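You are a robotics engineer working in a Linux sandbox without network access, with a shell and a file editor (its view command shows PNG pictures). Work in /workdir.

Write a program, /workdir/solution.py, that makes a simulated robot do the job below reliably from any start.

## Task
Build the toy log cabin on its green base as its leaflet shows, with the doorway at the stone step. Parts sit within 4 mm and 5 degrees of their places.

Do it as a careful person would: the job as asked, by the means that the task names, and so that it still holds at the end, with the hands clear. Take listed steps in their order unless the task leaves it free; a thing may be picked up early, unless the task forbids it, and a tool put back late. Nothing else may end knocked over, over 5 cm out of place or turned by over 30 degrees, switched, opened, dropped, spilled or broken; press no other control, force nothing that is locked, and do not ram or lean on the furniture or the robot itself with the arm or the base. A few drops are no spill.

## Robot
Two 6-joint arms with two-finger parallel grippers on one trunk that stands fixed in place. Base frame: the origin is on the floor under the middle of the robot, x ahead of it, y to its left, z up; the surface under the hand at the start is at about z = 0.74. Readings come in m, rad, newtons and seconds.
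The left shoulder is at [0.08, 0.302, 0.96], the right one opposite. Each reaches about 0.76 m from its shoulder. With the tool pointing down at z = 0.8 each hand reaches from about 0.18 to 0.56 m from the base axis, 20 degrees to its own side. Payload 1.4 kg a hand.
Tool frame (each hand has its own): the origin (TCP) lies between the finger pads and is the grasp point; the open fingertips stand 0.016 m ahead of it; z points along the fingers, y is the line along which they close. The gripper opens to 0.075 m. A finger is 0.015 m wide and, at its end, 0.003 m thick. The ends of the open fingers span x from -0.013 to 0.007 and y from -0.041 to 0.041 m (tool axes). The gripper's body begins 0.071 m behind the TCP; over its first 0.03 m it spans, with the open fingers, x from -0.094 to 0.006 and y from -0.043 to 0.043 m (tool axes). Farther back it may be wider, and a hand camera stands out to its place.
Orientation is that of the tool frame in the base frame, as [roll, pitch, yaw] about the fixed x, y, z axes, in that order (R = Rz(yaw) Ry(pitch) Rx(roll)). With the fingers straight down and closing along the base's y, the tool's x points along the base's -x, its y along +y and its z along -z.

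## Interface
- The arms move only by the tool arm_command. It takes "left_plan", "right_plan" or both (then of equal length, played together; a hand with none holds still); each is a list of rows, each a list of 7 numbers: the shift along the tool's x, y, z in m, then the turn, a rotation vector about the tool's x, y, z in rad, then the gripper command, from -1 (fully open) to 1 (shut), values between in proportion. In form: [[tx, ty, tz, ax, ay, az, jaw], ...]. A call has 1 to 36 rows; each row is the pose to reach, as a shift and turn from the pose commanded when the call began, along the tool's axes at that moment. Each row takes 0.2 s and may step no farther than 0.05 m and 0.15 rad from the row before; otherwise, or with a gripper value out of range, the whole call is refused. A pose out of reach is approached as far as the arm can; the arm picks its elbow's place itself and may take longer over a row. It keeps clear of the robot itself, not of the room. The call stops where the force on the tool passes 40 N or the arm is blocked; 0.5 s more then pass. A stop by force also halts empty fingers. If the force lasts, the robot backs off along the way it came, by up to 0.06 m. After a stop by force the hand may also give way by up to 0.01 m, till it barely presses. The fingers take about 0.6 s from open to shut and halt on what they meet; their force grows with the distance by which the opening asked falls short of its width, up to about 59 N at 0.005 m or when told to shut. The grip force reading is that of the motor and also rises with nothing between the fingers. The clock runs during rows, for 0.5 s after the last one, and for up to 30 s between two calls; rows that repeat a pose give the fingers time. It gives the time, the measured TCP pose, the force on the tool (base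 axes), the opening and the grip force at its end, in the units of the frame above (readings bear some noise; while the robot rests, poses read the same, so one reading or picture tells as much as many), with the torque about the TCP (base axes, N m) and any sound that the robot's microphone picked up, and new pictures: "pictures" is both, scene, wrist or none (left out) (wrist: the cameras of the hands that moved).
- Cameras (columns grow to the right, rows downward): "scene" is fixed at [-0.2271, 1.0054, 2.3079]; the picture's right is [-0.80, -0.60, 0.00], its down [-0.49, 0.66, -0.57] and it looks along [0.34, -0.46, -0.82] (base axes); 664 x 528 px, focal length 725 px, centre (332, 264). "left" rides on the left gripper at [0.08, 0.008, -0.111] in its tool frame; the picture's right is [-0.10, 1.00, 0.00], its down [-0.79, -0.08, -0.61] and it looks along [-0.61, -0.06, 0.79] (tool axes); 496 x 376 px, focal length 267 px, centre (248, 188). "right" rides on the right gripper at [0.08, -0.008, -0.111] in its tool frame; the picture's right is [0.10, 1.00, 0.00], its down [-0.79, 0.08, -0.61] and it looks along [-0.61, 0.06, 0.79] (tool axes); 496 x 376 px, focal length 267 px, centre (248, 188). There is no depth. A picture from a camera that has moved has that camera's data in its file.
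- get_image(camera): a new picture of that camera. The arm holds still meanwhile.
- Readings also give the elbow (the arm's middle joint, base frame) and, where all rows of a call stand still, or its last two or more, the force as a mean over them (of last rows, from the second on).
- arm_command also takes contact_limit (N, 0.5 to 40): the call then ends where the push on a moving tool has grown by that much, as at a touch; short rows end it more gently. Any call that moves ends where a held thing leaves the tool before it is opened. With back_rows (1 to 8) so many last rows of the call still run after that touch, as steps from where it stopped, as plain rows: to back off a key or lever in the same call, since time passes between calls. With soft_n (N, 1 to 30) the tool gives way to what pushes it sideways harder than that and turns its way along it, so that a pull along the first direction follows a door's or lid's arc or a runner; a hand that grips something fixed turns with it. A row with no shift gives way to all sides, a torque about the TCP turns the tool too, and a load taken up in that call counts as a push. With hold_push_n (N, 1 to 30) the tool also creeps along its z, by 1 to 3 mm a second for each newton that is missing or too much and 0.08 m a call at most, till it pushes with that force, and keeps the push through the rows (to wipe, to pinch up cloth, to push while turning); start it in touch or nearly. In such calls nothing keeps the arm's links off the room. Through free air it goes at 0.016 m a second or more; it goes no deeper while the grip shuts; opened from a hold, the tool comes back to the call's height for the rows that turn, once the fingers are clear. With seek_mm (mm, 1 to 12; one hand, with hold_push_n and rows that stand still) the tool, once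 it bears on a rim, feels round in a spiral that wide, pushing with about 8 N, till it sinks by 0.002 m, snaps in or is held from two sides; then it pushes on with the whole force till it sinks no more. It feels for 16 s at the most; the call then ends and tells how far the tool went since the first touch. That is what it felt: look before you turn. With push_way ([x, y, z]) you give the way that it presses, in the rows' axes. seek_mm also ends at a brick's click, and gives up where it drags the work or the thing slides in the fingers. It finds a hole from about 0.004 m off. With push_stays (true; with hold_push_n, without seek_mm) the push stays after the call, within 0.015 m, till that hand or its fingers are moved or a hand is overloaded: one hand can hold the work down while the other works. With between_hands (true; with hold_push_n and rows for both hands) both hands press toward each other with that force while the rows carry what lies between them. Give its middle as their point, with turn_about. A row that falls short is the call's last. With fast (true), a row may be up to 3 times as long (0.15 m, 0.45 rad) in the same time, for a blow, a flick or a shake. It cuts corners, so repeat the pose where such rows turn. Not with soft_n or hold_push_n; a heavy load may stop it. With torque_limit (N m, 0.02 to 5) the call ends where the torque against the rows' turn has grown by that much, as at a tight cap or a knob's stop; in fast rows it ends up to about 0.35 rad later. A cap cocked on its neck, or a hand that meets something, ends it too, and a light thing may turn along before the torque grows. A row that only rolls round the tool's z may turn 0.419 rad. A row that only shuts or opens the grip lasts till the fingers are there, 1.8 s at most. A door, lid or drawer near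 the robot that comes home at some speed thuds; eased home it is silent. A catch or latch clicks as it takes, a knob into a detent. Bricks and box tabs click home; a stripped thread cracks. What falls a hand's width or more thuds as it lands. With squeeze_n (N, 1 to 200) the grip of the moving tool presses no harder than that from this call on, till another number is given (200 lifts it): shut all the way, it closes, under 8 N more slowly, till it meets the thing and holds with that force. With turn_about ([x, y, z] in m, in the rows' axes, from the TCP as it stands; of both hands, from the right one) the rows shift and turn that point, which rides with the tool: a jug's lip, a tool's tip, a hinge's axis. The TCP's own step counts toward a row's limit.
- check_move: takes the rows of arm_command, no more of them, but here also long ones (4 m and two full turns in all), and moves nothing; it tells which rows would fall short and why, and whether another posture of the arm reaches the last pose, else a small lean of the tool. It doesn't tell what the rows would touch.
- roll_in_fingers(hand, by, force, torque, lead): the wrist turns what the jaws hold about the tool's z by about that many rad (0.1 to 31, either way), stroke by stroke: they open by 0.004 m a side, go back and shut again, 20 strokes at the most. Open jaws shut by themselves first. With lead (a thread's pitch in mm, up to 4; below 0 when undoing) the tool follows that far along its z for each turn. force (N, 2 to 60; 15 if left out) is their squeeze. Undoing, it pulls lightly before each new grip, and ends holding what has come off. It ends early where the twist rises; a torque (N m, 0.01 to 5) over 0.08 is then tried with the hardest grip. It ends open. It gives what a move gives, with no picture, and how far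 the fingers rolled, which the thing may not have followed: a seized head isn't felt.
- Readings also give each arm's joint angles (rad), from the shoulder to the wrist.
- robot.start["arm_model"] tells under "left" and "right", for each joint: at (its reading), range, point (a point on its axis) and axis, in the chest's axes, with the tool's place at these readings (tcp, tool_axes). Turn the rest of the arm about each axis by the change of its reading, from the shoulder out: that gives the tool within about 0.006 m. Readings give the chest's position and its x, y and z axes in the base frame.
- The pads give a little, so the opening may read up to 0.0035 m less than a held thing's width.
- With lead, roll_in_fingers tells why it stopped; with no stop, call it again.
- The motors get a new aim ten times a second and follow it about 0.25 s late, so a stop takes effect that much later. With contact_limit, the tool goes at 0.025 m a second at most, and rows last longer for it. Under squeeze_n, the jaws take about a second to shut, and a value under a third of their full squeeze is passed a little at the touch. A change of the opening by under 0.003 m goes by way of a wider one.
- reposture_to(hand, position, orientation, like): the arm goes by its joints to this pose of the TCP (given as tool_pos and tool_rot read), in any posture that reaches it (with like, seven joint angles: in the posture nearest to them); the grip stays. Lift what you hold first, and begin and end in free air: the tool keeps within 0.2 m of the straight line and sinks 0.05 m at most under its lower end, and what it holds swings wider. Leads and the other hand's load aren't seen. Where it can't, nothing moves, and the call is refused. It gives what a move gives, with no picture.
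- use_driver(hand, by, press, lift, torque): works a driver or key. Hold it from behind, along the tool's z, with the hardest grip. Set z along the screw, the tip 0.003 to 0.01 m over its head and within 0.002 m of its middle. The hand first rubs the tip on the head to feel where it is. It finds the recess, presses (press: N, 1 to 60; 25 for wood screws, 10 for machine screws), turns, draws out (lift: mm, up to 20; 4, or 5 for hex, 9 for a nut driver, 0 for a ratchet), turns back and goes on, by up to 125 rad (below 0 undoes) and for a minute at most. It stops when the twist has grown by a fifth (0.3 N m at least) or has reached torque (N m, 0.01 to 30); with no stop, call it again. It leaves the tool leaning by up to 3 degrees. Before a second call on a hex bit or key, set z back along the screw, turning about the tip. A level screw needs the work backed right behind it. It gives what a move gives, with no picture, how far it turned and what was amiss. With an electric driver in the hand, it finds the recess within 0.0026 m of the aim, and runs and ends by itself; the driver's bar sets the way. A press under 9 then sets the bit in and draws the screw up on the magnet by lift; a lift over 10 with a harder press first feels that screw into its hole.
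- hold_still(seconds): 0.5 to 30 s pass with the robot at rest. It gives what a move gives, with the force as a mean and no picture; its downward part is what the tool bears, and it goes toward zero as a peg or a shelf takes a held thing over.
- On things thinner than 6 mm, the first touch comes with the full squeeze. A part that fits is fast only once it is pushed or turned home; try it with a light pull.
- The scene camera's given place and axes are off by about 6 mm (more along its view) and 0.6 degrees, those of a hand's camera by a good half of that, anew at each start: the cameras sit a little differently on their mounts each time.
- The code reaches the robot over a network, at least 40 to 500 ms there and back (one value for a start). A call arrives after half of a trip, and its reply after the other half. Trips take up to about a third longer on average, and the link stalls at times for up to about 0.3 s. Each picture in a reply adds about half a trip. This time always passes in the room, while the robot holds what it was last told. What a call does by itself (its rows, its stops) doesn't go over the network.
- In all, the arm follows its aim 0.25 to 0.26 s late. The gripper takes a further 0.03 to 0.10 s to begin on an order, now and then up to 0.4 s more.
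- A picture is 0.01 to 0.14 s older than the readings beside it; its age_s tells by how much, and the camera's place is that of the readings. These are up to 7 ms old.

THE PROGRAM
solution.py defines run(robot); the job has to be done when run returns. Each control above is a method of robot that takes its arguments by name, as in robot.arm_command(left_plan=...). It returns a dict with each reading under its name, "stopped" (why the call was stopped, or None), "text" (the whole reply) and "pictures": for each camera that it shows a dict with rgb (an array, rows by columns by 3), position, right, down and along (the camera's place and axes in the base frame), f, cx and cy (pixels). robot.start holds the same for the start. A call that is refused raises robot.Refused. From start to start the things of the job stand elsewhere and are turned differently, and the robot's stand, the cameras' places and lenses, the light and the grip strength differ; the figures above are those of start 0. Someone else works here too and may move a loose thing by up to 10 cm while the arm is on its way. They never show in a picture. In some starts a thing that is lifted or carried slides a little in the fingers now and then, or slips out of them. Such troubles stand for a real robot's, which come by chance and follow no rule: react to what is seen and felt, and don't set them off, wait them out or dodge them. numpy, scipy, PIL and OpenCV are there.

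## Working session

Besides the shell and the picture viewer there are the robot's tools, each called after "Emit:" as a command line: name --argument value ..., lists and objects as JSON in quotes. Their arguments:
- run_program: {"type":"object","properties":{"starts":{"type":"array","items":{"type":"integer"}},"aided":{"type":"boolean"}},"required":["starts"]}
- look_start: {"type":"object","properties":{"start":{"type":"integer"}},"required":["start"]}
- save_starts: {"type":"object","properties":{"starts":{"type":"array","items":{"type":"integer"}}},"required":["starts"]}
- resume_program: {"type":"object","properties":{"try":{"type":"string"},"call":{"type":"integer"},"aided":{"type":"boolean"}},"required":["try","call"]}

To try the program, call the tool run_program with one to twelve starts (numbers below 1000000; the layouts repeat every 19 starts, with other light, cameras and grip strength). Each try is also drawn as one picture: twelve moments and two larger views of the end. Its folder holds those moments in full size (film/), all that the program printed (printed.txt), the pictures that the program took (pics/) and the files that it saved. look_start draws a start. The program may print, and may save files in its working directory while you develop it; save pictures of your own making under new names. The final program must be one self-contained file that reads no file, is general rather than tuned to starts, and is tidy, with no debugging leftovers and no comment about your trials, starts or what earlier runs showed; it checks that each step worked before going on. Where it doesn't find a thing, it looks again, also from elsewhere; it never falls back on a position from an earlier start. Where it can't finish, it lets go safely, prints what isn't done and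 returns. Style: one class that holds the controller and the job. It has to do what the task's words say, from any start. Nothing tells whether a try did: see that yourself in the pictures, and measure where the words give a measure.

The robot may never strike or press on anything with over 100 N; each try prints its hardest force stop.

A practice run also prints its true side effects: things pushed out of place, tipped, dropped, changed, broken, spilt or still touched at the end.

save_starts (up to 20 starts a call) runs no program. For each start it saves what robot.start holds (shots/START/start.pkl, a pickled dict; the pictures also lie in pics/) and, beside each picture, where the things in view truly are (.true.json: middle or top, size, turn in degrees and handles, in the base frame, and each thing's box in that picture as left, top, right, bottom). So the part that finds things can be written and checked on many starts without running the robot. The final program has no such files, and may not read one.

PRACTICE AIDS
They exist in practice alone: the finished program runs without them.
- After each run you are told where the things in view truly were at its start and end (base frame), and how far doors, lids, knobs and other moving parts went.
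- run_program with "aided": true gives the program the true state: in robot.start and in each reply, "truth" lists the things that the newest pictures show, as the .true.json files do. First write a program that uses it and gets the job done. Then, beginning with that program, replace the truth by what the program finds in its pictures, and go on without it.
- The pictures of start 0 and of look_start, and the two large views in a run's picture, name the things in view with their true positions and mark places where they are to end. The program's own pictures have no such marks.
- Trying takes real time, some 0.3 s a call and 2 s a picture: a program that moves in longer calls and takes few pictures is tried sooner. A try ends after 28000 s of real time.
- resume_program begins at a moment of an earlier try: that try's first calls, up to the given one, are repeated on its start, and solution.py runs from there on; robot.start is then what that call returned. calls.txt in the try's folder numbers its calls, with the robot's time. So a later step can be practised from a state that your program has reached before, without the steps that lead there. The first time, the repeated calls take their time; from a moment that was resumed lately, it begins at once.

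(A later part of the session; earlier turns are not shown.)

```bash
cd /workdir; ls; wc -l src/*.py; cat src/a_geometry.py src/b_vision.py
```

```text
P_new.pkl
__pycache__
a1.py
a2.py
a3.py
a4.py
a5.py
a6.py
a7.py
a8.py
b9.pkl
build.sh
c3.pkl
c5.pkl
c9.pkl
cal0.py
cal1.py
cal2.py
cal3.py
cal4.py
cal5.py
chk.py
col0.py
col1.py
col2.py
cols.npy
d1.py
d2.py
d3.py
drift.py
e1.py
e2.py
e3.py
e4.py
ed.py
err0.py
err1.py
exp_lib.py
f.pkl
kin.py
lay.pkl
lay0.py
lay1.py
layouts.pkl
load.py
m1.py
mont.py
off0.py
pics
pl0.py
ref0.py
ref1.py
ref2.py
ref3.py
runs
scams.pkl
shots
sm.py
solution.py
src
src_012
src_013
src_015
st0.py
st1.py
st2.py
start0
sw0.py
t0.py
t1.py
t2.py
t3.py
t4.py
tm.py
top0.py
top1.py
v
vis0.py
z1.py
   234 src/a_geometry.py
   290 src/b_vision.py
   141 src/c_arms.py
   149 src/d_job.py
    91 src/dev.py
   152 src/e_class.py
     0 src/extra.py
   186 src/f_look.py
   228 src/g_move.py
    76 src/h_survey.py
   135 src/i_plan.py
   190 src/j_work.py
    69 src/z_run.py
  1941 total
"""Builds the toy log cabin.

The hand cameras are matched against models of the parts, edge by edge. One Kalman filter
holds the places of the parts together with the errors of the arms and the camera mounts.
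Each part is gripped so that both its pick and its place are in reach, steered over its seat
by sight, lowered, and checked after the fingers have let go.
"""
from collections import Counter, defaultdict
from contextlib import suppress
from functools import lru_cache
from itertools import accumulate, product

import cv2
import numpy as np
from numpy.linalg import inv, norm

MM = 1e-3
DEG = np.pi / 180
TABLE_Z = 0.74
UP = np.array([0.0, 0.0, 1.0])
CROSS = np.cross(np.eye(3), np.eye(3)[:, None]).reshape(3, 9)


class Record:
    """Named values."""

    def __init__(self, **values):
        vars(self).update(values)


# Rigid motions. A pose is a 4 x 4 matrix, a twist is a shift followed by a rotation vector.

def skew(v):
    return (v @ CROSS).reshape(*v.shape, 3)


def unit(v):
    return v / np.maximum(norm(v, axis=-1, keepdims=True), 1e-12)


def pose(shift=(0, 0, 0), turn=(0, 0, 0)):
    shift, turn = np.broadcast_arrays(np.asarray(shift, float), np.asarray(turn, float))
    angle, k = norm(turn, axis=-1)[..., None, None] / np.pi, skew(turn)
    result = np.tile(np.eye(4), (*shift.shape[:-1], 1, 1))
    result[..., :3, :3] += np.sinc(angle) * k + np.sinc(angle / 2) ** 2 / 2 * (k @ k)
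    result[..., :3, 3] = shift
    return result


def turned(axis, degrees):
    return pose(turn=np.multiply.outer(np.asarray(degrees) * DEG, np.eye(3)['xyz'.index(axis)]))


def moved(start, twist):
    twist = np.asarray(twist, float)
    return start @ pose(twist[..., :3], twist[..., 3:])


def twist_to(start, end):
    """The twist, in the axes of start, that leads from start to end."""
    d = inv(start) @ end
    sine = (d[..., [2, 0, 1], [1, 2, 0]] - d[..., [1, 2, 0], [2, 0, 1]]) / 2
    cosine = (d[..., 0, 0] + d[..., 1, 1] + d[..., 2, 2] - 1) / 2
    angle = np.arctan2(norm(sine, axis=-1), cosine)
    return np.concatenate([d[..., :3, 3], unit(sine + 1e-15) * angle[..., None]], -1)


def adjoint(frame):
    turn = frame[:3, :3]
    return np.block([[turn, skew(frame[:3, 3]) @ turn], [np.zeros((3, 3)), turn]])


def carry(frame, points):
    """Points (n x 3) given in a frame, or in each of many, in the axes of its parent."""
    return points @ np.swapaxes(frame[..., :3, :3], -1, -2) + frame[..., None, :3, 3]


def spread(x, y, z, roll, pitch, yaw):
    """A size for each way of moving, given in mm and degrees."""
    return np.array([x * MM, y * MM, z * MM, roll * DEG, pitch * DEG, yaw * DEG])


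# Shapes: unions of convex pieces, drawn up in mm.

TABLE, GREEN, WOOD, BROWN, RED, GREY, STONE, FINGER, HIDDEN = range(9)


def piece(low, high, colour):
    """The convex solid between two polygons with matching corners."""
    low, high = np.array(low) * MM, np.array(high) * MM
    middle, count = (low + high).mean(0) / 2, len(low)
    sides = unit(np.cross(np.roll(low, -1, 0) - low, high - low))
    sides *= np.sign(((low - middle) * sides).sum(1))[:, None]
    cap = unit(np.cross(low[1] - low[0], low[2] - low[0]))
    cap = np.tile(cap * np.sign((high[0] - low[0]) @ cap), (count, 1))
    normals = np.vstack([sides, -cap[0], cap[0]])
    edges = np.stack([np.vstack([low, low, high]),
                      np.vstack([high, np.roll(low, -1, 0), np.roll(high, -1, 0)]),
                      np.vstack([sides, sides, sides]),
                      np.vstack([np.roll(sides, 1, 0), -cap, cap])], 1)
    return Record(corners=np.vstack([low, high]), normals=normals, edges=edges, colour=colour,
                  offsets=(normals * np.vstack([low, low[0], high[0]])).sum(1))


def prism(outline, axis, span, colour, at=(0, 0, 0)):
    outline = np.array(outline, float)
    return piece(*[np.insert(outline, axis, end, 1) + at for end in span], colour)


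def block(x, y, z, colour):
    return prism([(x[0], y[0]), (x[1], y[0]), (x[1], y[1]), (x[0], y[1])], 2, z, colour)


def both(size):
    return (-size, size)


def box_round(pieces):
    corners = np.vstack([p.corners for p in pieces]) / MM
    return block(*zip(corners.min(0), corners.max(0)), HIDDEN)


def shape(pieces, hulls=None, turns=2):
    """The hulls stand for the shape in tests for room, and the first of them is its bulk."""
    hulls = hulls or [box_round(pieces)]
    corners = np.unique(np.vstack([p.corners for p in pieces]).round(6), axis=0)
    bulk = corners[depth_in(hulls[0], corners) > -0.1 * MM]
    low, high = corners.min(0), corners.max(0)
    return Record(pieces=pieces, hulls=hulls, corners=corners, bulk=bulk, low=low, high=high,
                  edges=np.vstack([p.edges for p in pieces]), colour=pieces[0].colour,
                  symmetries=turned('z', np.arange(turns) * 360 / turns))


def depth_in(part, points):
    """How deep each point lies inside a convex piece; below zero outside."""
    return (part.offsets - points @ part.normals.T).min(-1)


def log_pieces(half, notches, axis=0, at=(0, 0, 0), bottom=-99):
    """A round log with flats, and with notches from above and below."""
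    cuts = [-half, *[notch + side for notch in notches for side in both(11.25)], half]
    pieces = []
    for i, span in enumerate(zip(cuts, cuts[1:])):
        top, corners = (4.75, 5) if i % 2 else (9.5, 9)
        angles = np.linspace(*np.arcsin(np.array([max(-top, bottom), top]) / 10.45), corners)
        side = 10.45 * np.c_[np.cos(angles), np.sin(angles)]
        pieces.append(prism(np.vstack([side, side[::-1] * [-1, 1]]), axis, span, WOOD, at))
    return pieces


def base_shape():
    plate = block(both(110), (-105, 85), (0, 20), GREEN)
    step = block(both(21.5), (-73.6, -54.4), (20, 26), STONE)
    path = block(both(12), (-104, -73.6), (20, 21), HIDDEN)
    sills = [log_pieces(67, both(40), 1, (x, 0, 22.2), -2.2) for x in both(55)]
    return shape([plate, step, path, *sills[0], *sills[1]], [plate, step, *map(box_round, sills)])


def gable_shape():
    slope = [(6.8, 4), (66.2, 4), (66.2, 15), (6.8, 49.4)]
    lip = [(66.2, 4), (76, 4), (76, 18.5), (70, 21.7), (66.2, 15)]
    foot = [(51.3, 0), (76, 0), (76, 4), (51.3, 4)]
    pieces = [block(both(6.8), both(8.9), (4, 39.1), BROWN), block(both(28.7), both(8.9), (0, 4), BROWN)]
    pieces += [prism(np.array(outline) * [side, 1], 1, both(8.9), BROWN)
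               for side in both(1) for outline in (slope, lip, foot)]
    half = np.array([(76, 0), (76, 19), (70, 22), (7, 50)])
    return shape(pieces, [prism(np.vstack([half, half[::-1] * [-1, 1]]), 1, both(8.9), HIDDEN)])


def ridge_shape():
    beam = [block(both(82), both(6), (3.8, 21.4), BROWN)]
    beam += [block(x, both(6), (0, 3.8), BROWN) for x in ((-82, -65.5), both(44.5), (65.5, 82))]
    peg = block(both(3.25), both(3.25), (21.4, 33.1), BROWN)
    return shape([*beam, peg], [box_round(beam), peg])


def roof_shape():
    ribs = [block((x - 2.7, x + 2.7), both(33.25), (4.8, 12.1), RED) for x in range(-76, 77, 38)]
    cleats = [block((x - 3.5, x + 3.5), both(27.6), (-6.4, 0), RED) for x in both(39.7)]
    return shape([block(both(82), both(33.25), (0, 4.8), RED), *ribs, *cleats])


def chimney_shape():
    pieces, cap = [block(both(10.9), both(10.9), (0, 25.7), GREY)], (25.7, 30.1)
    for rim in ((4.15, 13), (-13, -4.15)):
        pieces += [block(rim, both(13), cap, GREY), block(both(4.15), rim, cap, GREY)]
    return shape(pieces, turns=4)


def stand_shape(outline, half):
    solid = [prism(outline, 1, both(half), HIDDEN)]
    return shape(solid, solid)


SHAPES = {'long log': shape(log_pieces(82, both(55))), 'medium log': shape(log_pieces(67, both(40))),
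          'short log': shape(log_pieces(27, [0])), 'gable': gable_shape(), 'ridge beam': ridge_shape(),
          'roof panel': roof_shape(), 'chimney': chimney_shape(), 'base': base_shape(),
          'leaflet': stand_shape([(0, 0), (300, 0), (150, 285)], 215),
          'unseen': stand_shape([(0, 0), (600, 0), (160, 300)], 400),
          'robot': shape([block((-200, 170), both(440), (795, 855), HIDDEN)])}

# Sections of a finger: z, front x, back x, and inner and outer y beyond half the opening.
FINGER_SECTIONS = np.array([[16, 5.2, -5.1, 0, 2.6], [11.9, 5.5, -10.4, 0, 3.2],
                            [-10.6, 5.2, -29.2, 0.6, 7.5], [-30, 5.6, -43.3, 1.4, 15.2],
                            [-54, 4.9, -57, 2, 26]])


def finger_rings(width, side):
    return np.array([[(x, side * (y + width / MM / 2), z)
                      for x, y in ((front, inner), (back, inner), (back, outer), (front, outer))]
                     for z, front, back, inner, outer in FINGER_SECTIONS])


@lru_cache(64)
def hand_shape(width):
    rings = [finger_rings(width, side) for side in both(1)]
    return shape([piece(a, b, FINGER) for ring in rings for a, b in zip(ring, ring[1:])]
                 + [block((-94, 7), both(75), (-100, -54), HIDDEN)])


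@lru_cache(64)
def hand_balls(width):
    """Centres and radii of balls that stand for the hand in tests for room, the fingers first."""
    balls = []
    for side in both(1):
        rings = finger_rings(width, side) + [0, 0, 3]
        for ring in np.vstack([rings, (rings[1:-1] + rings[2:]) / 2]):
            count = int((ring[0, 0] - ring[1, 0]) / 8) + 2
            balls += [(*p, 0) for a, b in (ring[:2], ring[2:]) for p in np.linspace(a, b, count)]
    reach = max(43, width / MM / 2 + 20)
    balls += [(x, y, z, 11) for x in np.linspace(-86, -2, 6) for y in np.linspace(-reach, reach, 6)
              for z in (-72, -88)]
    balls += [(84, 0, -115, 19), (50, 0, -115, 10), (20, 0, -115, 10), (-44, 0, -130, 38)]
    return np.array(balls) * MM


# Vision. A tone is (log red/green, log green/blue, log brightness), with the lit table's
# brightness as zero.

TONES = np.array([(-0.17, -0.05, -0.3), (-0.08, 0.72, -0.3), (0.4, 0.72, -0.2), (0.5, 0.5, -0.8),
                  (1.0, 0.25, -0.7), (0.13, 0.18, -0.8), (0.12, 0.18, 0.1), (0.16, 0.24, -1.1)])
SHADING = np.array([0.06, 0.14, -0.4])
TONE_METRIC = inv(np.outer(SHADING, SHADING) + np.diag([0.06, 0.12, 0.25]) ** 2)


def tone(rgb):
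    logs = np.log(rgb + 5)
    return np.stack([logs[..., 0] - logs[..., 1], logs[..., 1] - logs[..., 2],
                     np.log(rgb.mean(-1) + 12)], -1)


def colour_cast(picture):
    """What has to be taken off a camera's tones, judged from the table."""
    tones = tone(cv2.blur(picture['rgb'].astype(np.float32), (5, 5))).reshape(-1, 3)
    table = tones[(tones[:, 0] < -0.08) & (tones[:, 1] < 0.1)]
    if len(table) < 5000:
        return np.array([0, 0, 4.9])
    lit = table[table[:, 2] >= np.median(table[:, 2])]
    return np.median(lit, 0) - (-0.19, -0.1, 0)


def make_view(picture, cast):
    rgb = picture['rgb'].astype(np.float32)
    a, b, light = np.moveaxis(tone(cv2.GaussianBlur(rgb, (0, 0), 0.7)) - cast, -1, 0)
    labels = np.full(a.shape, GREY, np.uint8)
    labels[a < -0.03 - 0.07 * light] = TABLE
    warm = a > 0.22 - 0.12 * light
    labels[warm] = np.where(b - a + 0.25 * light > 0.08, WOOD, BROWN)[warm]
    labels[(b - 2 * a > 0.5) & (b > 0.3)] = GREEN
    labels[(a > 0.5) & (b < 1.1 * a - 0.4)] = RED
    return Record(rgb=rgb, labels=labels, light=light, focal=picture['f'],
                  centre=np.array([picture['cx'], picture['cy']]), size=np.array(a.shape[::-1]))


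def project(view, points):
    return points[..., :2] / np.maximum(points[..., 2:], 0.005) * view.focal + view.centre


def rays(view, pixels):
    return np.c_[(pixels - view.centre) / view.focal, np.ones(len(pixels))]


def ground(view, camera, pixels, height):
    """Where the rays through these pixels meet a level plane."""
    ways = rays(view, pixels) @ camera[:3, :3].T
    return camera[:3, 3] + ways * ((height - camera[2, 3]) / np.minimum(ways[:, 2:], -0.02))


def sample(image, pixels):
    pixels = (pixels - 0.5).astype(np.float32)
    return cv2.remap(image, pixels[..., 0], pixels[..., 1], cv2.INTER_LINEAR,
                     borderMode=cv2.BORDER_REPLICATE)


def grown(mask, pixels):
    """A mask made wider, or narrower if pixels is negative."""
    disc = cv2.getStructuringElement(cv2.MORPH_ELLIPSE, (2 * abs(pixels) + 1,) * 2)
    return (cv2.dilate if pixels > 0 else cv2.erode)(mask.astype(np.uint8), disc) > 0


def silhouette(view, solid, place):
    """The pixels that a shape covers. Here and below, places are in the camera's frame."""
    mask = np.zeros(view.labels.shape, np.uint8)
    for part in solid.pieces:
        corners = carry(place, part.corners)
        if corners[:, 2].max() > 0.02:
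            hull = cv2.convexHull(((project(view, corners) - 0.5) * 8).astype(np.int32))
            cv2.fillConvexPoly(mask, hull, 1, shift=3)
    return mask > 0


def behind_robot(view, camera):
    """The pixels in which the robot's own shoulder plate shows."""
    ways = rays(view, np.argwhere(view.labels >= 0)[:, ::-1] + 0.5) @ camera[:3, :3].T
    sides = np.array([SHAPES['robot'].low, SHAPES['robot'].high]) - camera[:3, 3]
    one, other = sides[..., None] / (ways.T + 1e-12)
    entry = np.minimum(one, other).max(0)
    return ((entry > 0) & (entry < np.maximum(one, other).min(0))).reshape(view.labels.shape)


def cast_rays(view, solids, places, pixels):
    """Depth, shape, colour and normal of what lies nearest behind each pixel."""
    ways, count = rays(view, pixels), len(pixels)
    depth, owner = np.full(count, 9.0), np.full(count, -1)
    colour, normal = np.full(count, TABLE), np.zeros((count, 3))

    def within(among, corners):
        box = project(view, corners)
        return among[((pixels[among] >= box.min(0)) & (pixels[among] <= box.max(0))).all(1)]

    for i, (solid, place) in enumerate(zip(solids, places)):
        near = within(np.arange(count), carry(place, solid.corners))
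        eye = inv(place)[:3, 3]
        for part in solid.pieces if len(near) else ():
            k = within(near, carry(place, part.corners))
            if not len(k):
                continue
            normals = part.normals @ place[:3, :3].T
            slope = ways[k] @ normals.T + 1e-12
            crossing = (part.offsets - part.normals @ eye) / slope
            entries = np.where(slope < 0, crossing, -9)
            entry = entries.max(1)
            hit = (entry > 0.01) & (entry < depth[k]) & (entry < np.where(slope > 0, crossing, 9).min(1))
            k = k[hit]
            depth[k], owner[k], colour[k] = entry[hit], i, part.colour
            normal[k] = normals[entries[hit].argmax(1)]
    return depth, owner, colour, normal


def edge_points(view, solid, place, spacing):
    """Points along the contours and creases that face the camera, and their normals in the picture."""
    start, end, one, other = np.moveaxis(solid.edges, 1, 0)
    to_eye = inv(place)[:3, 3] - start
    first, second = (to_eye * one).sum(1) > 0, (to_eye * other).sum(1) > 0
    depth = carry(place, (start + end) / 2)[:, 2]
    shown = np.flatnonzero((first != second) | (first & ((one * other).sum(1) < 0.7)))
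    length = norm(end - start, axis=1)[shown] * view.focal / np.maximum(depth[shown], 0.06)
    counts = (length / spacing + shown * 0.618 % 1).astype(int)
    edge = np.repeat(shown, counts)
    along = (np.arange(len(edge)) - np.repeat(counts.cumsum() - counts, counts) + 0.5) / np.repeat(counts, counts)
    points = start[edge] + along[:, None] * (end - start)[edge]
    seen = carry(place, points)
    pixels = project(view, seen)
    way = project(view, carry(place, points + MM * unit(end - start)[edge])) - pixels
    keep = ((seen[:, 2] > 0.03) & (pixels > 4).all(1) & (pixels < view.size - 4).all(1)
            & (norm(way, axis=1) * seen[:, 2] > 0.35 * MM * view.focal))
    return points[keep], seen[keep], unit(way[keep])[:, ::-1] * [-1, 1]


def visible_edges(view, solids, places):
    """The edge points that nothing hides, with the colours expected on their two sides."""
    found = [edge_points(view, solid, place, 3) for solid, place in zip(solids, places)]
    body = np.repeat(np.arange(len(found)), [len(f[0]) for f in found])
    points, seen, normals = (np.concatenate(x) for x in zip(*found))
    pixels = project(view, seen)
    probes = np.vstack([pixels + step * normals for step in (-0.15, 0.15, -2.2, 2.2)])
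    depth, owner, colour, normal = (x.reshape(4, len(body), *x.shape[1:])
                                    for x in cast_rays(view, solids, places, probes))

    def same(i, j):
        return (colour[i] == colour[j]) & ((normal[i] * normal[j]).sum(1) > 0.7)

    ahead = seen[:, 2] - depth[:2]
    shown = (ahead * abs((normal[:2] * unit(seen)).sum(-1)) < 0.4 * MM).all(0) & (owner[:2] == body).any(0)
    step = ~same(0, 1) | (owner[0] != owner[1]) | (abs(depth[0] - depth[1]) > 3 * MM)
    alone = np.where(colour[0] != colour[1], (colour[:2] == colour[2:]).all(0), same(0, 2) & same(1, 3))
    on_finger = (colour == FINGER).any(0)
    finger_rim = (body == 0) & (colour[0] != colour[1])
    keep = shown & step & alone & (colour != HIDDEN).all(0) & (~on_finger | finger_rim)
    keep &= ~view.blocked[tuple(pixels.astype(int).T[::-1])]
    for side, step in enumerate(both(7)):
        x, y = np.clip(pixels + step * normals, 0, view.size - 1).astype(int).T
        backdrop = finger_rim & (colour[side] == TABLE) & (view.labels[y, x] != GREY)
        colour[side, backdrop] = view.labels[y, x][backdrop]
    contrast = TONES[colour[1, keep]] - TONES[colour[0, keep]]
    gap = (contrast @ TONE_METRIC * contrast).sum(1)
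    return Record(body=body[keep], points=points[keep], normals=normals[keep], coloured=gap > 9,
                  outward=(1.0 * (owner[0] == body) - (owner[1] == body))[keep],
                  filter=contrast @ TONE_METRIC / np.maximum(gap, 1)[:, None])


def find_edges(view, edges, pixels, reach):
    """How far along its normal each edge lies from the given pixel, and how clear it is (0 to 1)."""
    steps = np.arange(-reach - 3, reach + 3.1, 0.5)
    lines = pixels[:, None] + steps[:, None] * edges.normals[:, None]
    along = edges.normals[:, None, ::-1] * [1, -1]
    profile = sum(sample(view.rgb, lines + side * along) for side in (-1, 0, 1)) / 3
    tones = tone(profile)
    change = tones[:, 4:] - tones[:, :-4]
    rise = np.where(edges.coloured[:, None], (change * edges.filter[:, None]).sum(-1),
                    1.5 * abs(change[..., 2]))
    rise, left, right, offsets = rise[:, 4:-4], rise[:, 3:-5], rise[:, 5:-3], steps[6:-6]
    rise = np.where((rise >= right) & (rise > left), rise, 0)
    best = (np.minimum(rise, 0.6) * np.exp(-(offsets / reach) ** 2)).argmax(1)
    row = np.arange(len(best))

    # The edge lies where the colour is an even mix of the colours on its two sides.
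    window = profile[row[:, None], best[:, None] + 6 + np.arange(-4, 5)]
    mix = (window[:, :1] + window[:, -1:]) / 2
    level = np.where(edges.coloured[:, None], ((tone(window) - tone(mix)) * edges.filter[:, None]).sum(-1),
                     ((window - mix) * (window[:, -1:] - mix)).sum(-1))
    crosses = (level[:, :-1] <= 0) & (level[:, 1:] > 0)
    k = np.where(crosses, abs(np.arange(8) - 3.5), 9).argmin(1)
    share = level[row, k] / np.minimum(level[row, k] - level[row, k + 1], -1e-9)
    clear = np.clip((rise[row, best] - 0.12) / 0.25, 0, 1) * crosses.any(1)
    return np.where(clear > 0, offsets[best] + (k - 4 + share) / 2, 0), clear


def edge_motion(view, edges, places):
    """The pixel of each edge point, and how a twist of its body moves it along its normal."""
    frames = places[edges.body]
    seen = carry(frames, edges.points[:, None])[:, 0]
    slope = np.c_[edges.normals, -(edges.normals * seen[:, :2]).sum(1) / seen[:, 2]] * view.focal / seen[:, 2:]
    slope = (slope[:, None] @ frames[:, :3, :3])[:, 0]
    return project(view, seen), np.c_[slope, np.cross(edges.points, slope)]


def overlap(view, worth, corners, places):
    """The sum of worth under the convex outline of these corners, for each of several places."""
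    sums = []
    for outline in np.clip(project(view, carry(places, corners)) - 0.5, -2000, 2000):
        low = np.clip(outline.min(0).astype(int), 0, view.size - 1)
        high = np.clip(outline.max(0).astype(int) + 2, low + 1, view.size)
        mask = np.zeros((high - low)[::-1], np.uint8)
        cv2.fillConvexPoly(mask, cv2.convexHull(((outline - low) * 8).astype(np.int32)), 1, shift=3)
        sums.append(np.vdot(worth[low[1]:high[1], low[0]:high[0]], mask))
    return np.array(sums)


def climb(view, worth, corners, place, steps):
    """Moves a shape by ever smaller twists for as long as its overlap grows."""
    steps = np.vstack([np.zeros(6), steps, -steps])
    for scale in (1, 0.5, 0.25, 0.12):
        for _ in range(15):
            places = moved(place, steps * scale)
            scores = overlap(view, worth, corners, places)
            place = places[scores.argmax()]
            if scores.argmax() == 0:
                break
    return scores.max(), place


def colour_worth(view, colour, unknown):
    """How much each pixel speaks for a thing of this colour lying there."""
    table = np.full(HIDDEN, -1, np.float32)
    if colour in (WOOD, BROWN):
        table[[WOOD, BROWN]] = 0.5
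    elif colour == GREEN:
        table[[WOOD, BROWN, RED, GREY]] = 0
    table[colour] = 1
    return table[view.labels] * ~unknown


def recognise(view, camera, blob, unknown, kinds):
    """The kind of loose part that covers a blob best: its share of the blob, its name and its pose."""
    outside = np.where(view.labels == GREY, -0.1, 1) * ~grown(blob, 1)
    worth = (np.where(blob, 1, -outside) * ~unknown).astype(np.float32)
    pixels = np.argwhere(blob)[:, ::-1] + 0.5
    guesses = []
    for kind in kinds:
        solid = SHAPES[kind]
        middle = solid.bulk.mean(0)[2]
        centre = ground(view, camera, pixels, TABLE_Z - solid.low[2] + middle).mean(0) - middle * UP
        places = inv(camera) @ pose(centre) @ turned('z', np.arange(0, 180, 10))
        place = places[overlap(view, worth, solid.bulk, places).argmax()]
        score, place = climb(view, worth, solid.bulk, place, np.diag(spread(6, 6, 0, 0, 0, 5))[[0, 1, 5]])
        hue = (view.labels[blob] == solid.colour).mean()
        guesses.append((score / len(pixels) - 0.1 * (1 - hue), kind, camera @ place))
    return max(guesses, key=lambda guess: guess[0])


def recognise_base(view, camera, unknown):
    """The base's place in the camera's frame; its sills and its step tell which way round it lies."""
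    solid, worth = SHAPES['base'], colour_worth(view, GREEN, unknown)
    green = grown(grown((view.labels == GREEN) & ~unknown, -3), 3)
    centre = np.median(ground(view, camera, np.argwhere(green)[:, ::-1], TABLE_Z + 0.02), 0) - 0.02 * UP
    grid = np.argwhere(~unknown[::3, ::3]) * 3
    labels, guesses = view.labels[tuple(grid.T)], []
    for place in inv(camera) @ pose(centre) @ turned('z', np.arange(0, 360, 30)):
        place = climb(view, worth, solid.bulk, place, np.diag(spread(20, 20, 0, 0, 0, 8))[[0, 1, 5]])[1]
        place = climb(view, worth, solid.bulk, place, np.diag(spread(6, 6, 6, 2, 2, 2)))[1]
        colours = cast_rays(view, [solid], [place], grid[:, ::-1] + 0.5)[2]
        guesses.append((((colours == GREEN) != (labels == GREEN)).sum() / max((colours == GREEN).sum(), 1), place))
    return min(guesses, key=lambda guess: guess[0])


def support(edges, slopes, found, body):
    """The share of a body's edges that were found, for the way of moving where it is least."""
    mine = edges.body == body
    rows = slopes[mine] * spread(1, 1, 1, 1, 1, 1) * np.where(edges.coloured[mine], 1, 0.4)[:, None]
    every, some = (rows.T @ (rows * share) + 10 * np.eye(6) for share in (1, found[mine, None]))
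    return np.linalg.eigvals(inv(every) @ some).real.min() * min(mine.sum() / 20, 1)


def normal_equations(edges, slopes, miss, weight, count):
    """Least squares for the twists of all bodies. Blur may make each outline a little fat or thin."""
    information, pull = np.zeros((count, 6, count, 6)), np.zeros((count, 6))
    terms = np.c_[slopes, miss, edges.outward]
    for body in range(count):
        mine = edges.body == body
        sums = terms[mine].T @ (terms * weight[:, None])[mine]
        sums -= np.outer(sums[7], sums[7]) / (sums[7, 7] + 0.25 ** -2)
        information[body, :, body], pull[body] = sums[:6, :6], sums[:6, 6]
    return information.reshape(6 * count, -1), pull.ravel()
```

```bash
cd /workdir; cat src/c_arms.py src/d_job.py src/e_class.py
```

```text
# The arms. Their readings list seven joints, of which six move.

JOINTS = [0, 1, 3, 4, 5, 6]
DOWN = turned('y', 180)
STRIDE, CREEP = 0.042, 0.009
LEAST_BEND, TRAVEL_BEND = 0.55, 0.8
SHOULDER = np.eye(6)[1]
SIGHT = np.linspace((70, 0, -95, 5), (20, 0, -20, 5), 4) * MM
SAG = np.array([1, 4, 3, 0, 0, 0]) * 1e-3
PLAY = np.array([2, 3, 0.5, 6, 5, 13]) * 1e-3
DRIFT = np.array([3, 3, 4, 6, 6, 7]) * 1e-3
ARM_ERRORS = np.r_[[0.04] * 6, [1e-4, 0.02, 0.02, 0.04, 0.04, 1e-4], PLAY / 3 + 1e-3, DRIFT]


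def squared_up(columns, position):
    left, _, right = np.linalg.svd(columns)
    result = pose(position)
    result[:3, :3] = left @ right
    return result


def arm_chain(start, name):
    model = start['arm_model'][name]
    chest = squared_up(np.transpose(start['chest axes']), start['chest position'])
    at, limits, points, axes = (np.array(model[key])[JOINTS] for key in ('at', 'range', 'point', 'axis'))
    points, axes = carry(chest, points), unit(axes @ chest[:3, :3].T)
    screws = np.zeros((6, 4, 4))
    screws[:, :3, :3], screws[:, :3, 3] = skew(axes), np.cross(points, axes)
    return Record(at=at, limits=limits + [0.1, -0.1], points=points, axes=axes, screws=screws,
                  tool=chest @ squared_up(np.transpose(model['tool_axes']), model['tcp']))


def camera_mount(side):
    return squared_up([[-0.0977 * side, -0.7865, -0.6098], [0.9952, -0.0772 * side, -0.0599 * side],
                       [0, -0.6128, 0.7903]], [0.0804, 0.0077 * side, -0.1103])


def forward(chain, angles):
    """The tool's pose, its twist for each joint's turn (as columns), and a point on each joint."""
    turn = (angles - chain.at)[..., None, None]
    turns = np.eye(4) + np.sin(turn) * chain.screws + (1 - np.cos(turn)) * (chain.screws @ chain.screws)
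    links = np.stack(list(accumulate(np.moveaxis(turns, -3, 0), np.matmul)), -3)
    tool = links[..., -1, :, :] @ chain.tool
    points = carry(links, chain.points[:, None])[..., 0, :]
    axes = (links[..., :3, :3] @ chain.axes[..., None])[..., 0]
    shifts = np.cross(axes, tool[..., None, :3, 3] - points)
    twists = np.concatenate([shifts @ tool[..., :3, :3], axes @ tool[..., :3, :3]], -1)
    return tool, np.swapaxes(twists, -1, -2), points


def joint_limits(chain, bend=LEAST_BEND):
    """The lowest and highest angles to use. With its elbow nearly straight an arm swings."""
    return np.maximum(chain.limits[:, 0], [-9, -9, bend, -9, -9, -9]), chain.limits[:, 1]


def inverse(chain, goals, bend):
    """The joint angles that come nearest to each tool pose, and whether they reach it."""
    layout, goals = goals.shape[:-2], goals.reshape(-1, 4, 4)
    low, high = joint_limits(chain, bend)
    way = goals[:, :2, 3] - chain.points[0, :2]
    angles = np.tile([0, 0.7, 1.4, 0.8, 1.57, 0], (len(goals), 1))
    angles[:, 0] = np.arctan2(way[:, 1], way[:, 0]) * chain.axes[0, 2]
    weights = np.array([1, 1, 1, 0.3, 0.3, 0.3])
    busy, misses = np.arange(len(goals)), np.zeros((len(goals), 6))
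    for _ in range(24):
        tool, twists, _ = forward(chain, angles[busy])
        misses[busy] = twist_to(tool, goals[busy]) * weights
        rows, miss = np.swapaxes(twists, 1, 2) * weights, misses[busy, :, None]
        rows *= np.where((rows @ miss)[..., 0] > 0, angles[busy] < high, angles[busy] > low)[..., None]
        step = np.linalg.solve(rows @ np.swapaxes(rows, 1, 2) + 2e-4 * np.eye(6), rows @ miss)[..., 0]
        size = abs(step).max(1)
        angles[busy] = np.clip(angles[busy] + step / np.maximum(1, size[:, None] / 0.4), low, high)
        busy = busy[size > 1e-4]
    return angles.reshape(*layout, 6), norm(misses, axis=1).reshape(layout) < 0.3 * MM


def joint_readings(chain, reply, name):
    """An arm's joint angles, refined by the finer reading of its tool's pose."""
    angles = np.array(reply[name + '_joint angles'])[JOINTS]
    roll, pitch, yaw = pose(turn=np.diag(reply[name + '_tool_rot']))
    tool, twists, _ = forward(chain, angles)
    miss = twist_to(tool, pose(reply[name + '_tool_pos']) @ yaw @ pitch @ roll)
    rows = twists.T * [60, 60, 60, 1.5, 1.5, 1.5]
    return angles + np.linalg.solve(rows @ twists + np.eye(6), rows @ miss)


def dead_band(chain, angles):
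    """How far a command has to lead each joint to move it. Friction grows with the load."""
    points = forward(chain, angles)[2][:, :2]
    return np.r_[5, 62 * norm(points[4] - points[1:3], axis=1), 17.5, 15.5, 13.5] * 1e-3


def jitter(angles):
    """How far each joint is apt to miss a small move."""
    return np.array([2.3, 6, 14 / min(angles[2], 1.6) ** 2, 3.5, 2.2, 2]) * 1e-3


def joint_steps(chain, start, end, step):
    """Joint angles from start to end, so close that the tool steps no farther than a row may."""
    speeds = forward(chain, np.linspace(start, end, 5))[1] @ (end - start)
    rows = max(norm(speeds[:, :3], axis=1).max() / step, norm(speeds[:, 3:], axis=1).max() / 0.14,
               abs(end - start)[2] / (0.14 * start[2] * end[2]))
    return list(np.linspace(start, end, int(rows + 0.99) + 1)[1:])


def error_terms(chain, angles, lag):
    """How each joint's offset, sag, backlash and drift add to its reading."""
    tool, twists, _ = forward(chain, angles)
    return np.hstack([np.eye(6), np.diag(tool[2, :3] @ twists[:3]), -np.diag(lag), np.eye(6)])


def hand_pose(position, yaw, lean=0, roll=0):
    """A tool pose; at zero angles it points down with its camera toward -x. It leans toward +x."""
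    return pose(position) @ turned('z', yaw) @ turned('x', roll) @ turned('y', -np.asarray(lean)) @ DOWN


def carry_balls(frames, balls):
    """Like carry, for balls (x, y, z, radius)."""
    points = carry(frames, balls[..., :3])
    return np.concatenate([points, np.broadcast_to(balls[..., 3:], (*points.shape[:-1], 1))], -1)


def part_balls(solid):
    """Points spread over the box round a part, as balls of no size."""
    x, y, z = zip(solid.low, solid.high)
    return np.array([(*point, 0) for point in product(np.linspace(*x, 9), np.linspace(*y, 3), z)])


def room_between(clouds, obstacles):
    """For several clouds of balls, the gap between each ball and the nearest (shape, pose)."""
    gaps = np.full(clouds.shape[:2], 0.05)
    low, high = (clouds[..., :3] - clouds[..., 3:]).min(1), (clouds[..., :3] + clouds[..., 3:]).max(1)
    for solid, place in obstacles:
        corners = carry(place, solid.corners)
        near = ((corners.max(0) + 0.03 > low) & (corners.min(0) - 0.03 < high)).all(1)
        local = carry(inv(place), clouds[near, :, :3])
        for hull in solid.hulls:
            gaps[near] = np.minimum(gaps[near], -depth_in(hull, local) - clouds[near, :, 3])
    return gaps


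# The room. The table is mapped in small square cells.

CELL = 0.005
CELL_X, CELL_Y = np.arange(0.13, 0.9, CELL), np.arange(-0.66, 0.66, CELL)
CELLS = np.array([(x, y, TABLE_Z) for x in CELL_X for y in CELL_Y])
IN_REACH = (np.hypot(CELLS[:, 0] - 0.06, abs(CELLS[:, 1]) - 0.28) < 0.76) & (CELLS[:, 0] > 0.17)


def level(place, height):
    """The upright pose at this height that is nearest to a given one."""
    return pose((*place[:2, 3], height), (0, 0, np.arctan2(place[1, 0], place[0, 0])))


def levelling(place):
    """Turns a twist from the axes of a pose into those of the upright pose nearest to it."""
    return adjoint(inv(level(place, place[2, 3])) @ place)


def leaflet_place(table):
    """Finds the leaflet's front edge in a map that is above zero where the table shows."""
    table = np.sign(table).reshape(len(CELL_X), -1).astype(np.float32)
    offsets = np.stack(np.mgrid[-56:57, -56:57, :1], -1)[:, :, 0] * CELL
    guesses = []
    for yaw in range(-30, 31, 2):
        x, y, _ = np.moveaxis(offsets @ turned('z', yaw)[:3, :3], -1, 0)
        pattern = np.where((x > 0) & (abs(y) < 0.21), -1, 1) * (abs(x) < 0.03) * (abs(y) < 0.25)
        scores = cv2.filter2D(table, -1, pattern.astype(np.float32), borderType=cv2.BORDER_CONSTANT).ravel()
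        scores *= (CELLS[:, 0] > 0.45) & (abs(CELLS[:, 1]) < 0.3)
        guesses.append((scores.max() / abs(pattern).sum(), pose(CELLS[scores.argmax()]) @ turned('z', yaw)))
    return max(guesses, key=lambda guess: guess[0])


# The cabin, in the steps of its leaflet. Its frame is that of the base, with the stone step at -y.

KINDS = ['long log', 'medium log', 'short log', 'gable', 'ridge beam', 'roof panel', 'chimney']


def new_seat(step, kind, position, yaw=0, slope=0):
    """A place in the cabin. A part bears on others at its bearings, with some slack.

    It comes down in stages, each with three heights over the seat: where it is lined up,
    where it has to be right over the seat to pass a rim, and how far down it then has to get.
    """
    notch, snug = [(8.5, 3, 1.2)], (0.5, 0.5)
    bearings, stages, slack = {
        'long log': ([(-55, 0, -4.75), (55, 0, -4.75)], notch, snug),
        'medium log': ([(-40, 0, -4.75), (40, 0, -4.75)], notch, snug),
        'short log': ([(0, 0, -4.75)], notch, snug),
        'gable': ([(-40, 0, 4), (40, 0, 4)], notch, (1.5, 0.5)),
        'ridge beam': ([(-55, 0, 3.8), (55, 0, 3.8)], [(17.5, 10.3, 8.2), (6.5, 3.3, 1.2)], (0.3, 0)),
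        'roof panel': ([(-55, 0, 0), (55, 0, 0)], [(14, 3, 1.5)], (1.5, 0)),
        'chimney': ([(0, 0, 0)], [(15.5, 11.7, 9.2), (4, 1, 1.5)], (0, 0))}[kind]
    return Record(step=step, kind=kind, bearings=np.array(bearings) * MM, stages=np.array(stages) * MM,
                  slack=np.array([*slack, 0.3]) * MM,
                  place=pose(np.array(position) * MM) @ turned('z', yaw) @ turned('x', slope))


def cabin_seats():
    seats = []
    for step, z in ((2, 32.1), (4, 51.9)):
        seats += [new_seat(step, 'long log', (0, 40, z))]
        seats += [new_seat(step, 'short log', (x, -40, z)) for x in both(55)]
        seats += [new_seat(step + 1, 'medium log', (x, 0, z + 9.9), 90) for x in both(55)]
    seats += [new_seat(6, 'long log', (0, y, 71.7)) for y in both(40)]
    seats += [new_seat(7, 'gable', (x, 0, 72.3), 90) for x in both(55)]
    seats += [new_seat(8, 'ridge beam', (0, 0, 107.5))]
    seats += [new_seat(9, 'roof panel', (0, side * 37.1, 104.5), 0, -side * 30) for side in both(1)]
    return seats + [new_seat(10, 'chimney', (0, 0, 128.9))]


SEATS = cabin_seats()

# How well a held part is lined up before it is lowered.
FINE = {'long log': spread(0.7, 0.7, 2, 3, 0.8, 0.45), 'medium log': spread(0.7, 0.7, 2, 3, 1, 0.6),
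        'short log': spread(0.8, 0.8, 2, 3, 2, 1.5), 'gable': spread(0.7, 0.6, 2, 1.5, 1, 0.5),
        'ridge beam': spread(0.7, 0.35, 2, 2, 0.8, 0.25), 'roof panel': spread(0.7, 0.9, 2.5, 1.5, 0.8, 0.6),
        'chimney': spread(0.4, 0.4, 2, 2, 2, 2)}

# How far a seated part may shift when it is let go or knocked, and when a part above it is pushed.
KNOCK, JOLT = spread(1.2, 1.2, 2, 2, 1.5, 1.5), spread(0.4, 0.5, 0.05, 0.3, 0.05, 0.25)

# Grips. For each hold: its middle (x, y), the height of the fingertips, the hand's yaw in the
# part's frame, the width between the pads, and how much less good it is than the best.

OPEN = 0.075
SQUEEZE = 30
LEANS = (-30, -20, -10, 0, 10, 20, 30, 40, 45, 50, 55)
HOLDS = {
    'long log': [(x, 0, -7.3, 0, 21, cost) for x, cost in ((-12, 0), (-30, 0.5), (15, 1.5), (-70, 4), (70, 5))],
    'medium log': [(x, 0, -7.3, 0, 21, cost) for x, cost in ((-3, 0), (-18, 0.3), (15, 1), (-57, 4), (57, 5))],
    'short log': [(0, 0, -7.3, 90, 54, 0), (-20, 0, -7.3, 0, 21, 1), (0, 0, -7.3, 0, 21, 1),
                  (20, 0, -7.3, 0, 21, 1.5)],
    'gable': [(-14, 0, 18, 0, 17.8, 0), (-32, 0, 12, 0, 17.8, 0.5), (15, 0, 18, 0, 17.8, 1.5),
              (-10, 0, 34, 0, 17.8, 2), (-65, 0, 5, 0, 17.8, 4), (60, 0, 5, 0, 17.8, 5)],
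    'ridge beam': [(-14, 0, 5, 0, 12, 0), (-30, 0, 5, 0, 12, 0.5), (15, 0, 5, 0, 12, 1.5),
                   (0, 0, 22.5, 90, 6.5, 2), (-72, 0, 4, 0, 12, 4), (-74, 0, 12, 0, 12, 5)],
    'roof panel': [(0, 0, 5, 90, 5.4, 0), (0, -15, 5, 90, 5.4, 0.7), (0, -26, 5, 90, 5.4, 3),
                   *[(x, y, 5, 90, 5.4, (abs(x) - y) / 20) for x in (-76, -38, 38, 76) for y in (0, -26)],
                   (-20, 0, -3.5, 0, 66.5, 2), (-55, 0, -3.5, 0, 66.5, 3)],
    'chimney': [(0, 0, 17, 0, 26, 0), (-7, 0, 21, 0, 26, 4)]}


def way_out(hands):
    """The steepest way up between the planes of a hand's pads."""
    across = hands[..., :3, 1]
    return unit(UP - across * across[..., 2:])


@lru_cache
def grips_for(kind):
    """All ways to hold a part, as poses of the tool in the part's frame.

    The hand may lean, or roll round a log. It may also enter askew or rolled, so that the closing
    fingers swing or tip the part into line. With much lean its camera sees a seat only at a glance.
    """
    grips, height, steepest = [], SHAPES[kind].high[2] / MM, 40 if kind == 'roof panel' else 25
    for x, y, tips, yaw, width, cost in HOLDS[kind]:
        middle, rise = np.array([x, y, 0]) * MM, height - tips
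        rounded = kind.endswith('log') and yaw == 0
        rolls = (8, 16, 24) if rounded else (16,) if abs(x) > 50 and width < 30 and yaw == 0 else ()
        slants = [(0, askew) for askew in (0, -30, -15, 15, 30)] + [(side * roll, 0) for roll in rolls for side in both(1)]
        for lean, (roll, askew) in product(LEANS, slants):
            tip = 0 if rounded else roll
            span = width / np.cos(askew * DEG) + (2.6 * rise + 12) * np.tan(abs(askew) * DEG) + abs(tip)
            if span > 68:
                continue
            opening = min(OPEN, round((span + 16 - abs(roll) * 0.35) / 2) * 2 * MM)
            tool = hand_pose((0, 0, 0), yaw, lean, roll)
            tool[:3, 3] = middle - carry(tool, np.array([[-1, 0, 10]]) * MM)[0]
            balls = hand_balls(opening)
            lowest = carry(tool, balls[balls[:, 3] == 0, :3])[:, 2].min()
            tool[:3, 3] += way_out(tool) * ((tips - abs(roll) / 20) * MM - lowest) / way_out(tool)[2]
            entry = pose(middle) @ turned('z', askew) @ pose(-middle) @ tool
            grips.append(Record(tool=turned('x', -tip) @ tool, entry=entry, rise=rise * MM, width=width * MM,
                                least=max(width / 2, width - 5) * MM, opening=opening, rounded=rounded,
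                                swings=bool(askew or tip), glance=(max(lean - steepest, 0) / 10) ** 2,
                                label=(x, y, yaw, lean, roll, askew),  # DEV
                                cost=cost + ((lean - 5) / 28) ** 2 + (roll / 10) ** 2 + abs(askew + tip) / 5))
    return grips


def grip_values(kind, name):
    return np.array([getattr(grip, name) for grip in grips_for(kind)])


def cheapest_of(moves):
    return min((move for move in moves if np.isfinite(move.cost)), key=lambda move: move.cost, default=None)


class GiveUp(Exception):
    """The job cannot be carried on."""


class Slipped(Exception):
    """A part has left the fingers."""


class CabinBuilder:
    """What is known of the arms and the parts, the means to move and look, and the job itself."""

    def __init__(self, robot):
        self.robot = robot
        self.mean, self.cov = np.zeros(0), np.zeros((0, 0))
        self.arms = [self.new_arm('left', 1), self.new_arm('right', -1)]
        self.base, self.parts, self.seats = None, [], SEATS
        self.interest, self.table = 1.0 * IN_REACH, np.zeros(len(CELLS))
        self.fixtures = [(SHAPES['robot'], np.eye(4)), (SHAPES['unseen'], pose((0.5, 0, TABLE_Z)))]
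        self.sides = np.array([-0.44, 0.56])
        self.setbacks = Counter()
        self.random = np.random.default_rng(0)

    # The filter. A frame hangs on its parent by an anchor pose and a small, uncertain twist.

    def new_slot(self, sigma):
        slot = slice(len(self.mean), len(self.mean) + len(sigma))
        self.mean, self.cov = np.pad(self.mean, (0, len(sigma))), np.pad(self.cov, (0, len(sigma)))
        self.cov[slot, slot] = np.diag(sigma ** 2)
        return slot

    def new_frame(self, parent, anchor, sigma, **more):
        return Record(parent=parent, anchor=anchor, slot=self.new_slot(sigma), **more)

    def new_arm(self, name, side):
        start = self.robot.start
        chain = arm_chain(start, name)
        angles = joint_readings(chain, start, name)
        arm = Record(name=name, side=side, chain=chain, angles=angles, command=angles,
                     lag=np.zeros(6), push=np.zeros((2, 6)), opening=OPEN, width=start[name + '_width'],
                     held=None, parked=False, views=None, cast=colour_cast(start['pictures'][name]),
                     parent=self.new_frame(None, np.eye(4), spread(6, 6, 6, 0.4, 0.4, 0.4)),
                     slot=self.new_slot(ARM_ERRORS))
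        arm.hand = self.new_frame(arm, np.eye(4), spread(1.5, 1.5, 1.5, 0.5, 0.5, 0.5), kind='hand')
        arm.camera = self.new_frame(arm.hand, camera_mount(side), spread(2.5, 2.5, 4.5, 0.35, 0.35, 0.35))
        return arm

    def errors(self, arm, angles, lag):
        """What has to be added to an arm's joint readings, and the terms that make it up."""
        terms = error_terms(arm.chain, angles, lag)
        return terms @ self.mean[arm.slot] - PLAY * lag, terms

    def true_angles(self, arm):
        return arm.angles + self.errors(arm, arm.angles, arm.lag)[0]

    def local(self, frame):
        return moved(frame.anchor, self.mean[frame.slot])

    def locate(self, frame):
        """A frame's pose in the room, and how its twist depends on the filter's state."""
        if frame is None:
            return np.eye(4), np.zeros((6, len(self.mean)))
        if hasattr(frame, 'chain'):
            errors, terms = self.errors(frame, frame.angles, frame.lag)
            local, twists, _ = forward(frame.chain, frame.angles + errors)
            own = twists @ terms
        else:
            local, own = self.local(frame), np.eye(6)
        place, effect = self.locate(frame.parent)
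        effect = adjoint(inv(local)) @ effect
        effect[:, frame.slot] += own
        return place @ local, effect

    def place(self, frame):
        return self.locate(frame)[0]

    def relate(self, viewer, frames):
        """The poses of frames as seen from another, and how their twists depend on the state."""
        origin, by_viewer = self.locate(viewer)
        places, effects = zip(*map(self.locate, frames))
        places = inv(origin) @ np.array(places)
        return places, np.vstack([effect - adjoint(inv(place)) @ by_viewer
                                  for place, effect in zip(places, effects)])

    def loosen(self, frame, sigma):
        self.cov[frame.slot, frame.slot] += np.diag(sigma ** 2)

    def reset(self, frame, parent, anchor, sigma):
        frame.parent, frame.anchor = parent, anchor
        self.mean[frame.slot] = self.cov[frame.slot] = self.cov[:, frame.slot] = 0
        self.loosen(frame, sigma)

    def hand_over(self, frame, parent):
        """Hangs a frame on another parent and keeps all that is known of it."""
        places, effect = self.relate(parent, [frame])
        change = np.eye(len(self.mean))
        change[frame.slot] = effect
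        frame.parent, frame.anchor = parent, places[0]
        self.mean[frame.slot] = 0
        self.cov = change @ self.cov @ change.T

    def gain(self, effect, information):
        return self.cov @ effect.T @ inv(np.eye(len(effect)) + information @ effect @ self.cov @ effect.T)

    def assume(self, viewer, frame, place, sigma):
        """Takes in that a frame has this pose as seen from another."""
        places, effect = self.relate(viewer, [frame])
        gain = self.gain(effect, np.diag(sigma ** -2)) * sigma ** -2
        self.mean = self.mean + gain @ twist_to(places[0], place)
        self.cov = self.cov - gain @ effect @ self.cov

    # Looking.

    def match(self, view, arm, bodies, trust, reaches, prior):
        """Fits the state to a picture's edges. Gives each body's support and edges found, and the covariance."""
        solids = [body.solid for body in bodies]
        places, effect = self.relate(arm.camera, bodies)
        for reach in reaches:
            edges = visible_edges(view, solids, places)
            start = edge_motion(view, edges, places)[0]
            offsets, clear = find_edges(view, edges, start, reach)
            for _ in range(3):
                pixels, slopes = edge_motion(view, edges, places)
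                miss = offsets - ((pixels - start) * edges.normals).sum(1)
                weight = clear * trust[edges.body] * (edges.coloured | (reach < 5))
                weight = weight / (1 + (2 * miss / reach) ** 2) ** 2
                weight /= (1 + np.bincount(edges.body, weight)[edges.body] / 60) * (reach / 2) ** 2
                information, pull = normal_equations(edges, slopes, miss, weight, len(bodies))
                gain = self.gain(effect, information)
                self.mean = prior + gain @ (pull + information @ effect @ (self.mean - prior))
                places, effect = self.relate(arm.camera, bodies)
        found = (clear > 0) & (abs(miss) < 1.3)
        cov = self.cov - gain @ information @ effect @ self.cov
        self.shown = Record(edges=edges, pixels=pixels, miss=miss, clear=clear, found=found)  # DEV
        return Record(support=np.array([support(edges, slopes, found, i) for i in range(len(bodies))]),
                      found=np.bincount(edges.body, found, len(bodies)), cov=(cov + cov.T) / 2)

    def outline(self, view, arm, body):
        return silhouette(view, body.solid, inv(self.place(arm.camera)) @ self.place(body))

    def view_from(self, arm, picture):
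        """A picture made ready for use. The robot's trunk and the hand hide some of it."""
        view, arm.hand.solid = make_view(picture, arm.cast), hand_shape(round(arm.width, 4))
        view.blocked = behind_robot(view, self.place(arm.camera))
        view.hidden = grown(view.blocked | self.outline(view, arm, arm.hand), 4)
        view.hidden[250:] = True
        return view

    def fit_fingers(self, arm, picture):
        view = self.view_from(arm, picture)
        self.cov = self.match(view, arm, [arm.hand], np.ones(1), (24, 16, 10, 6, 3, 2), self.mean).cov
```

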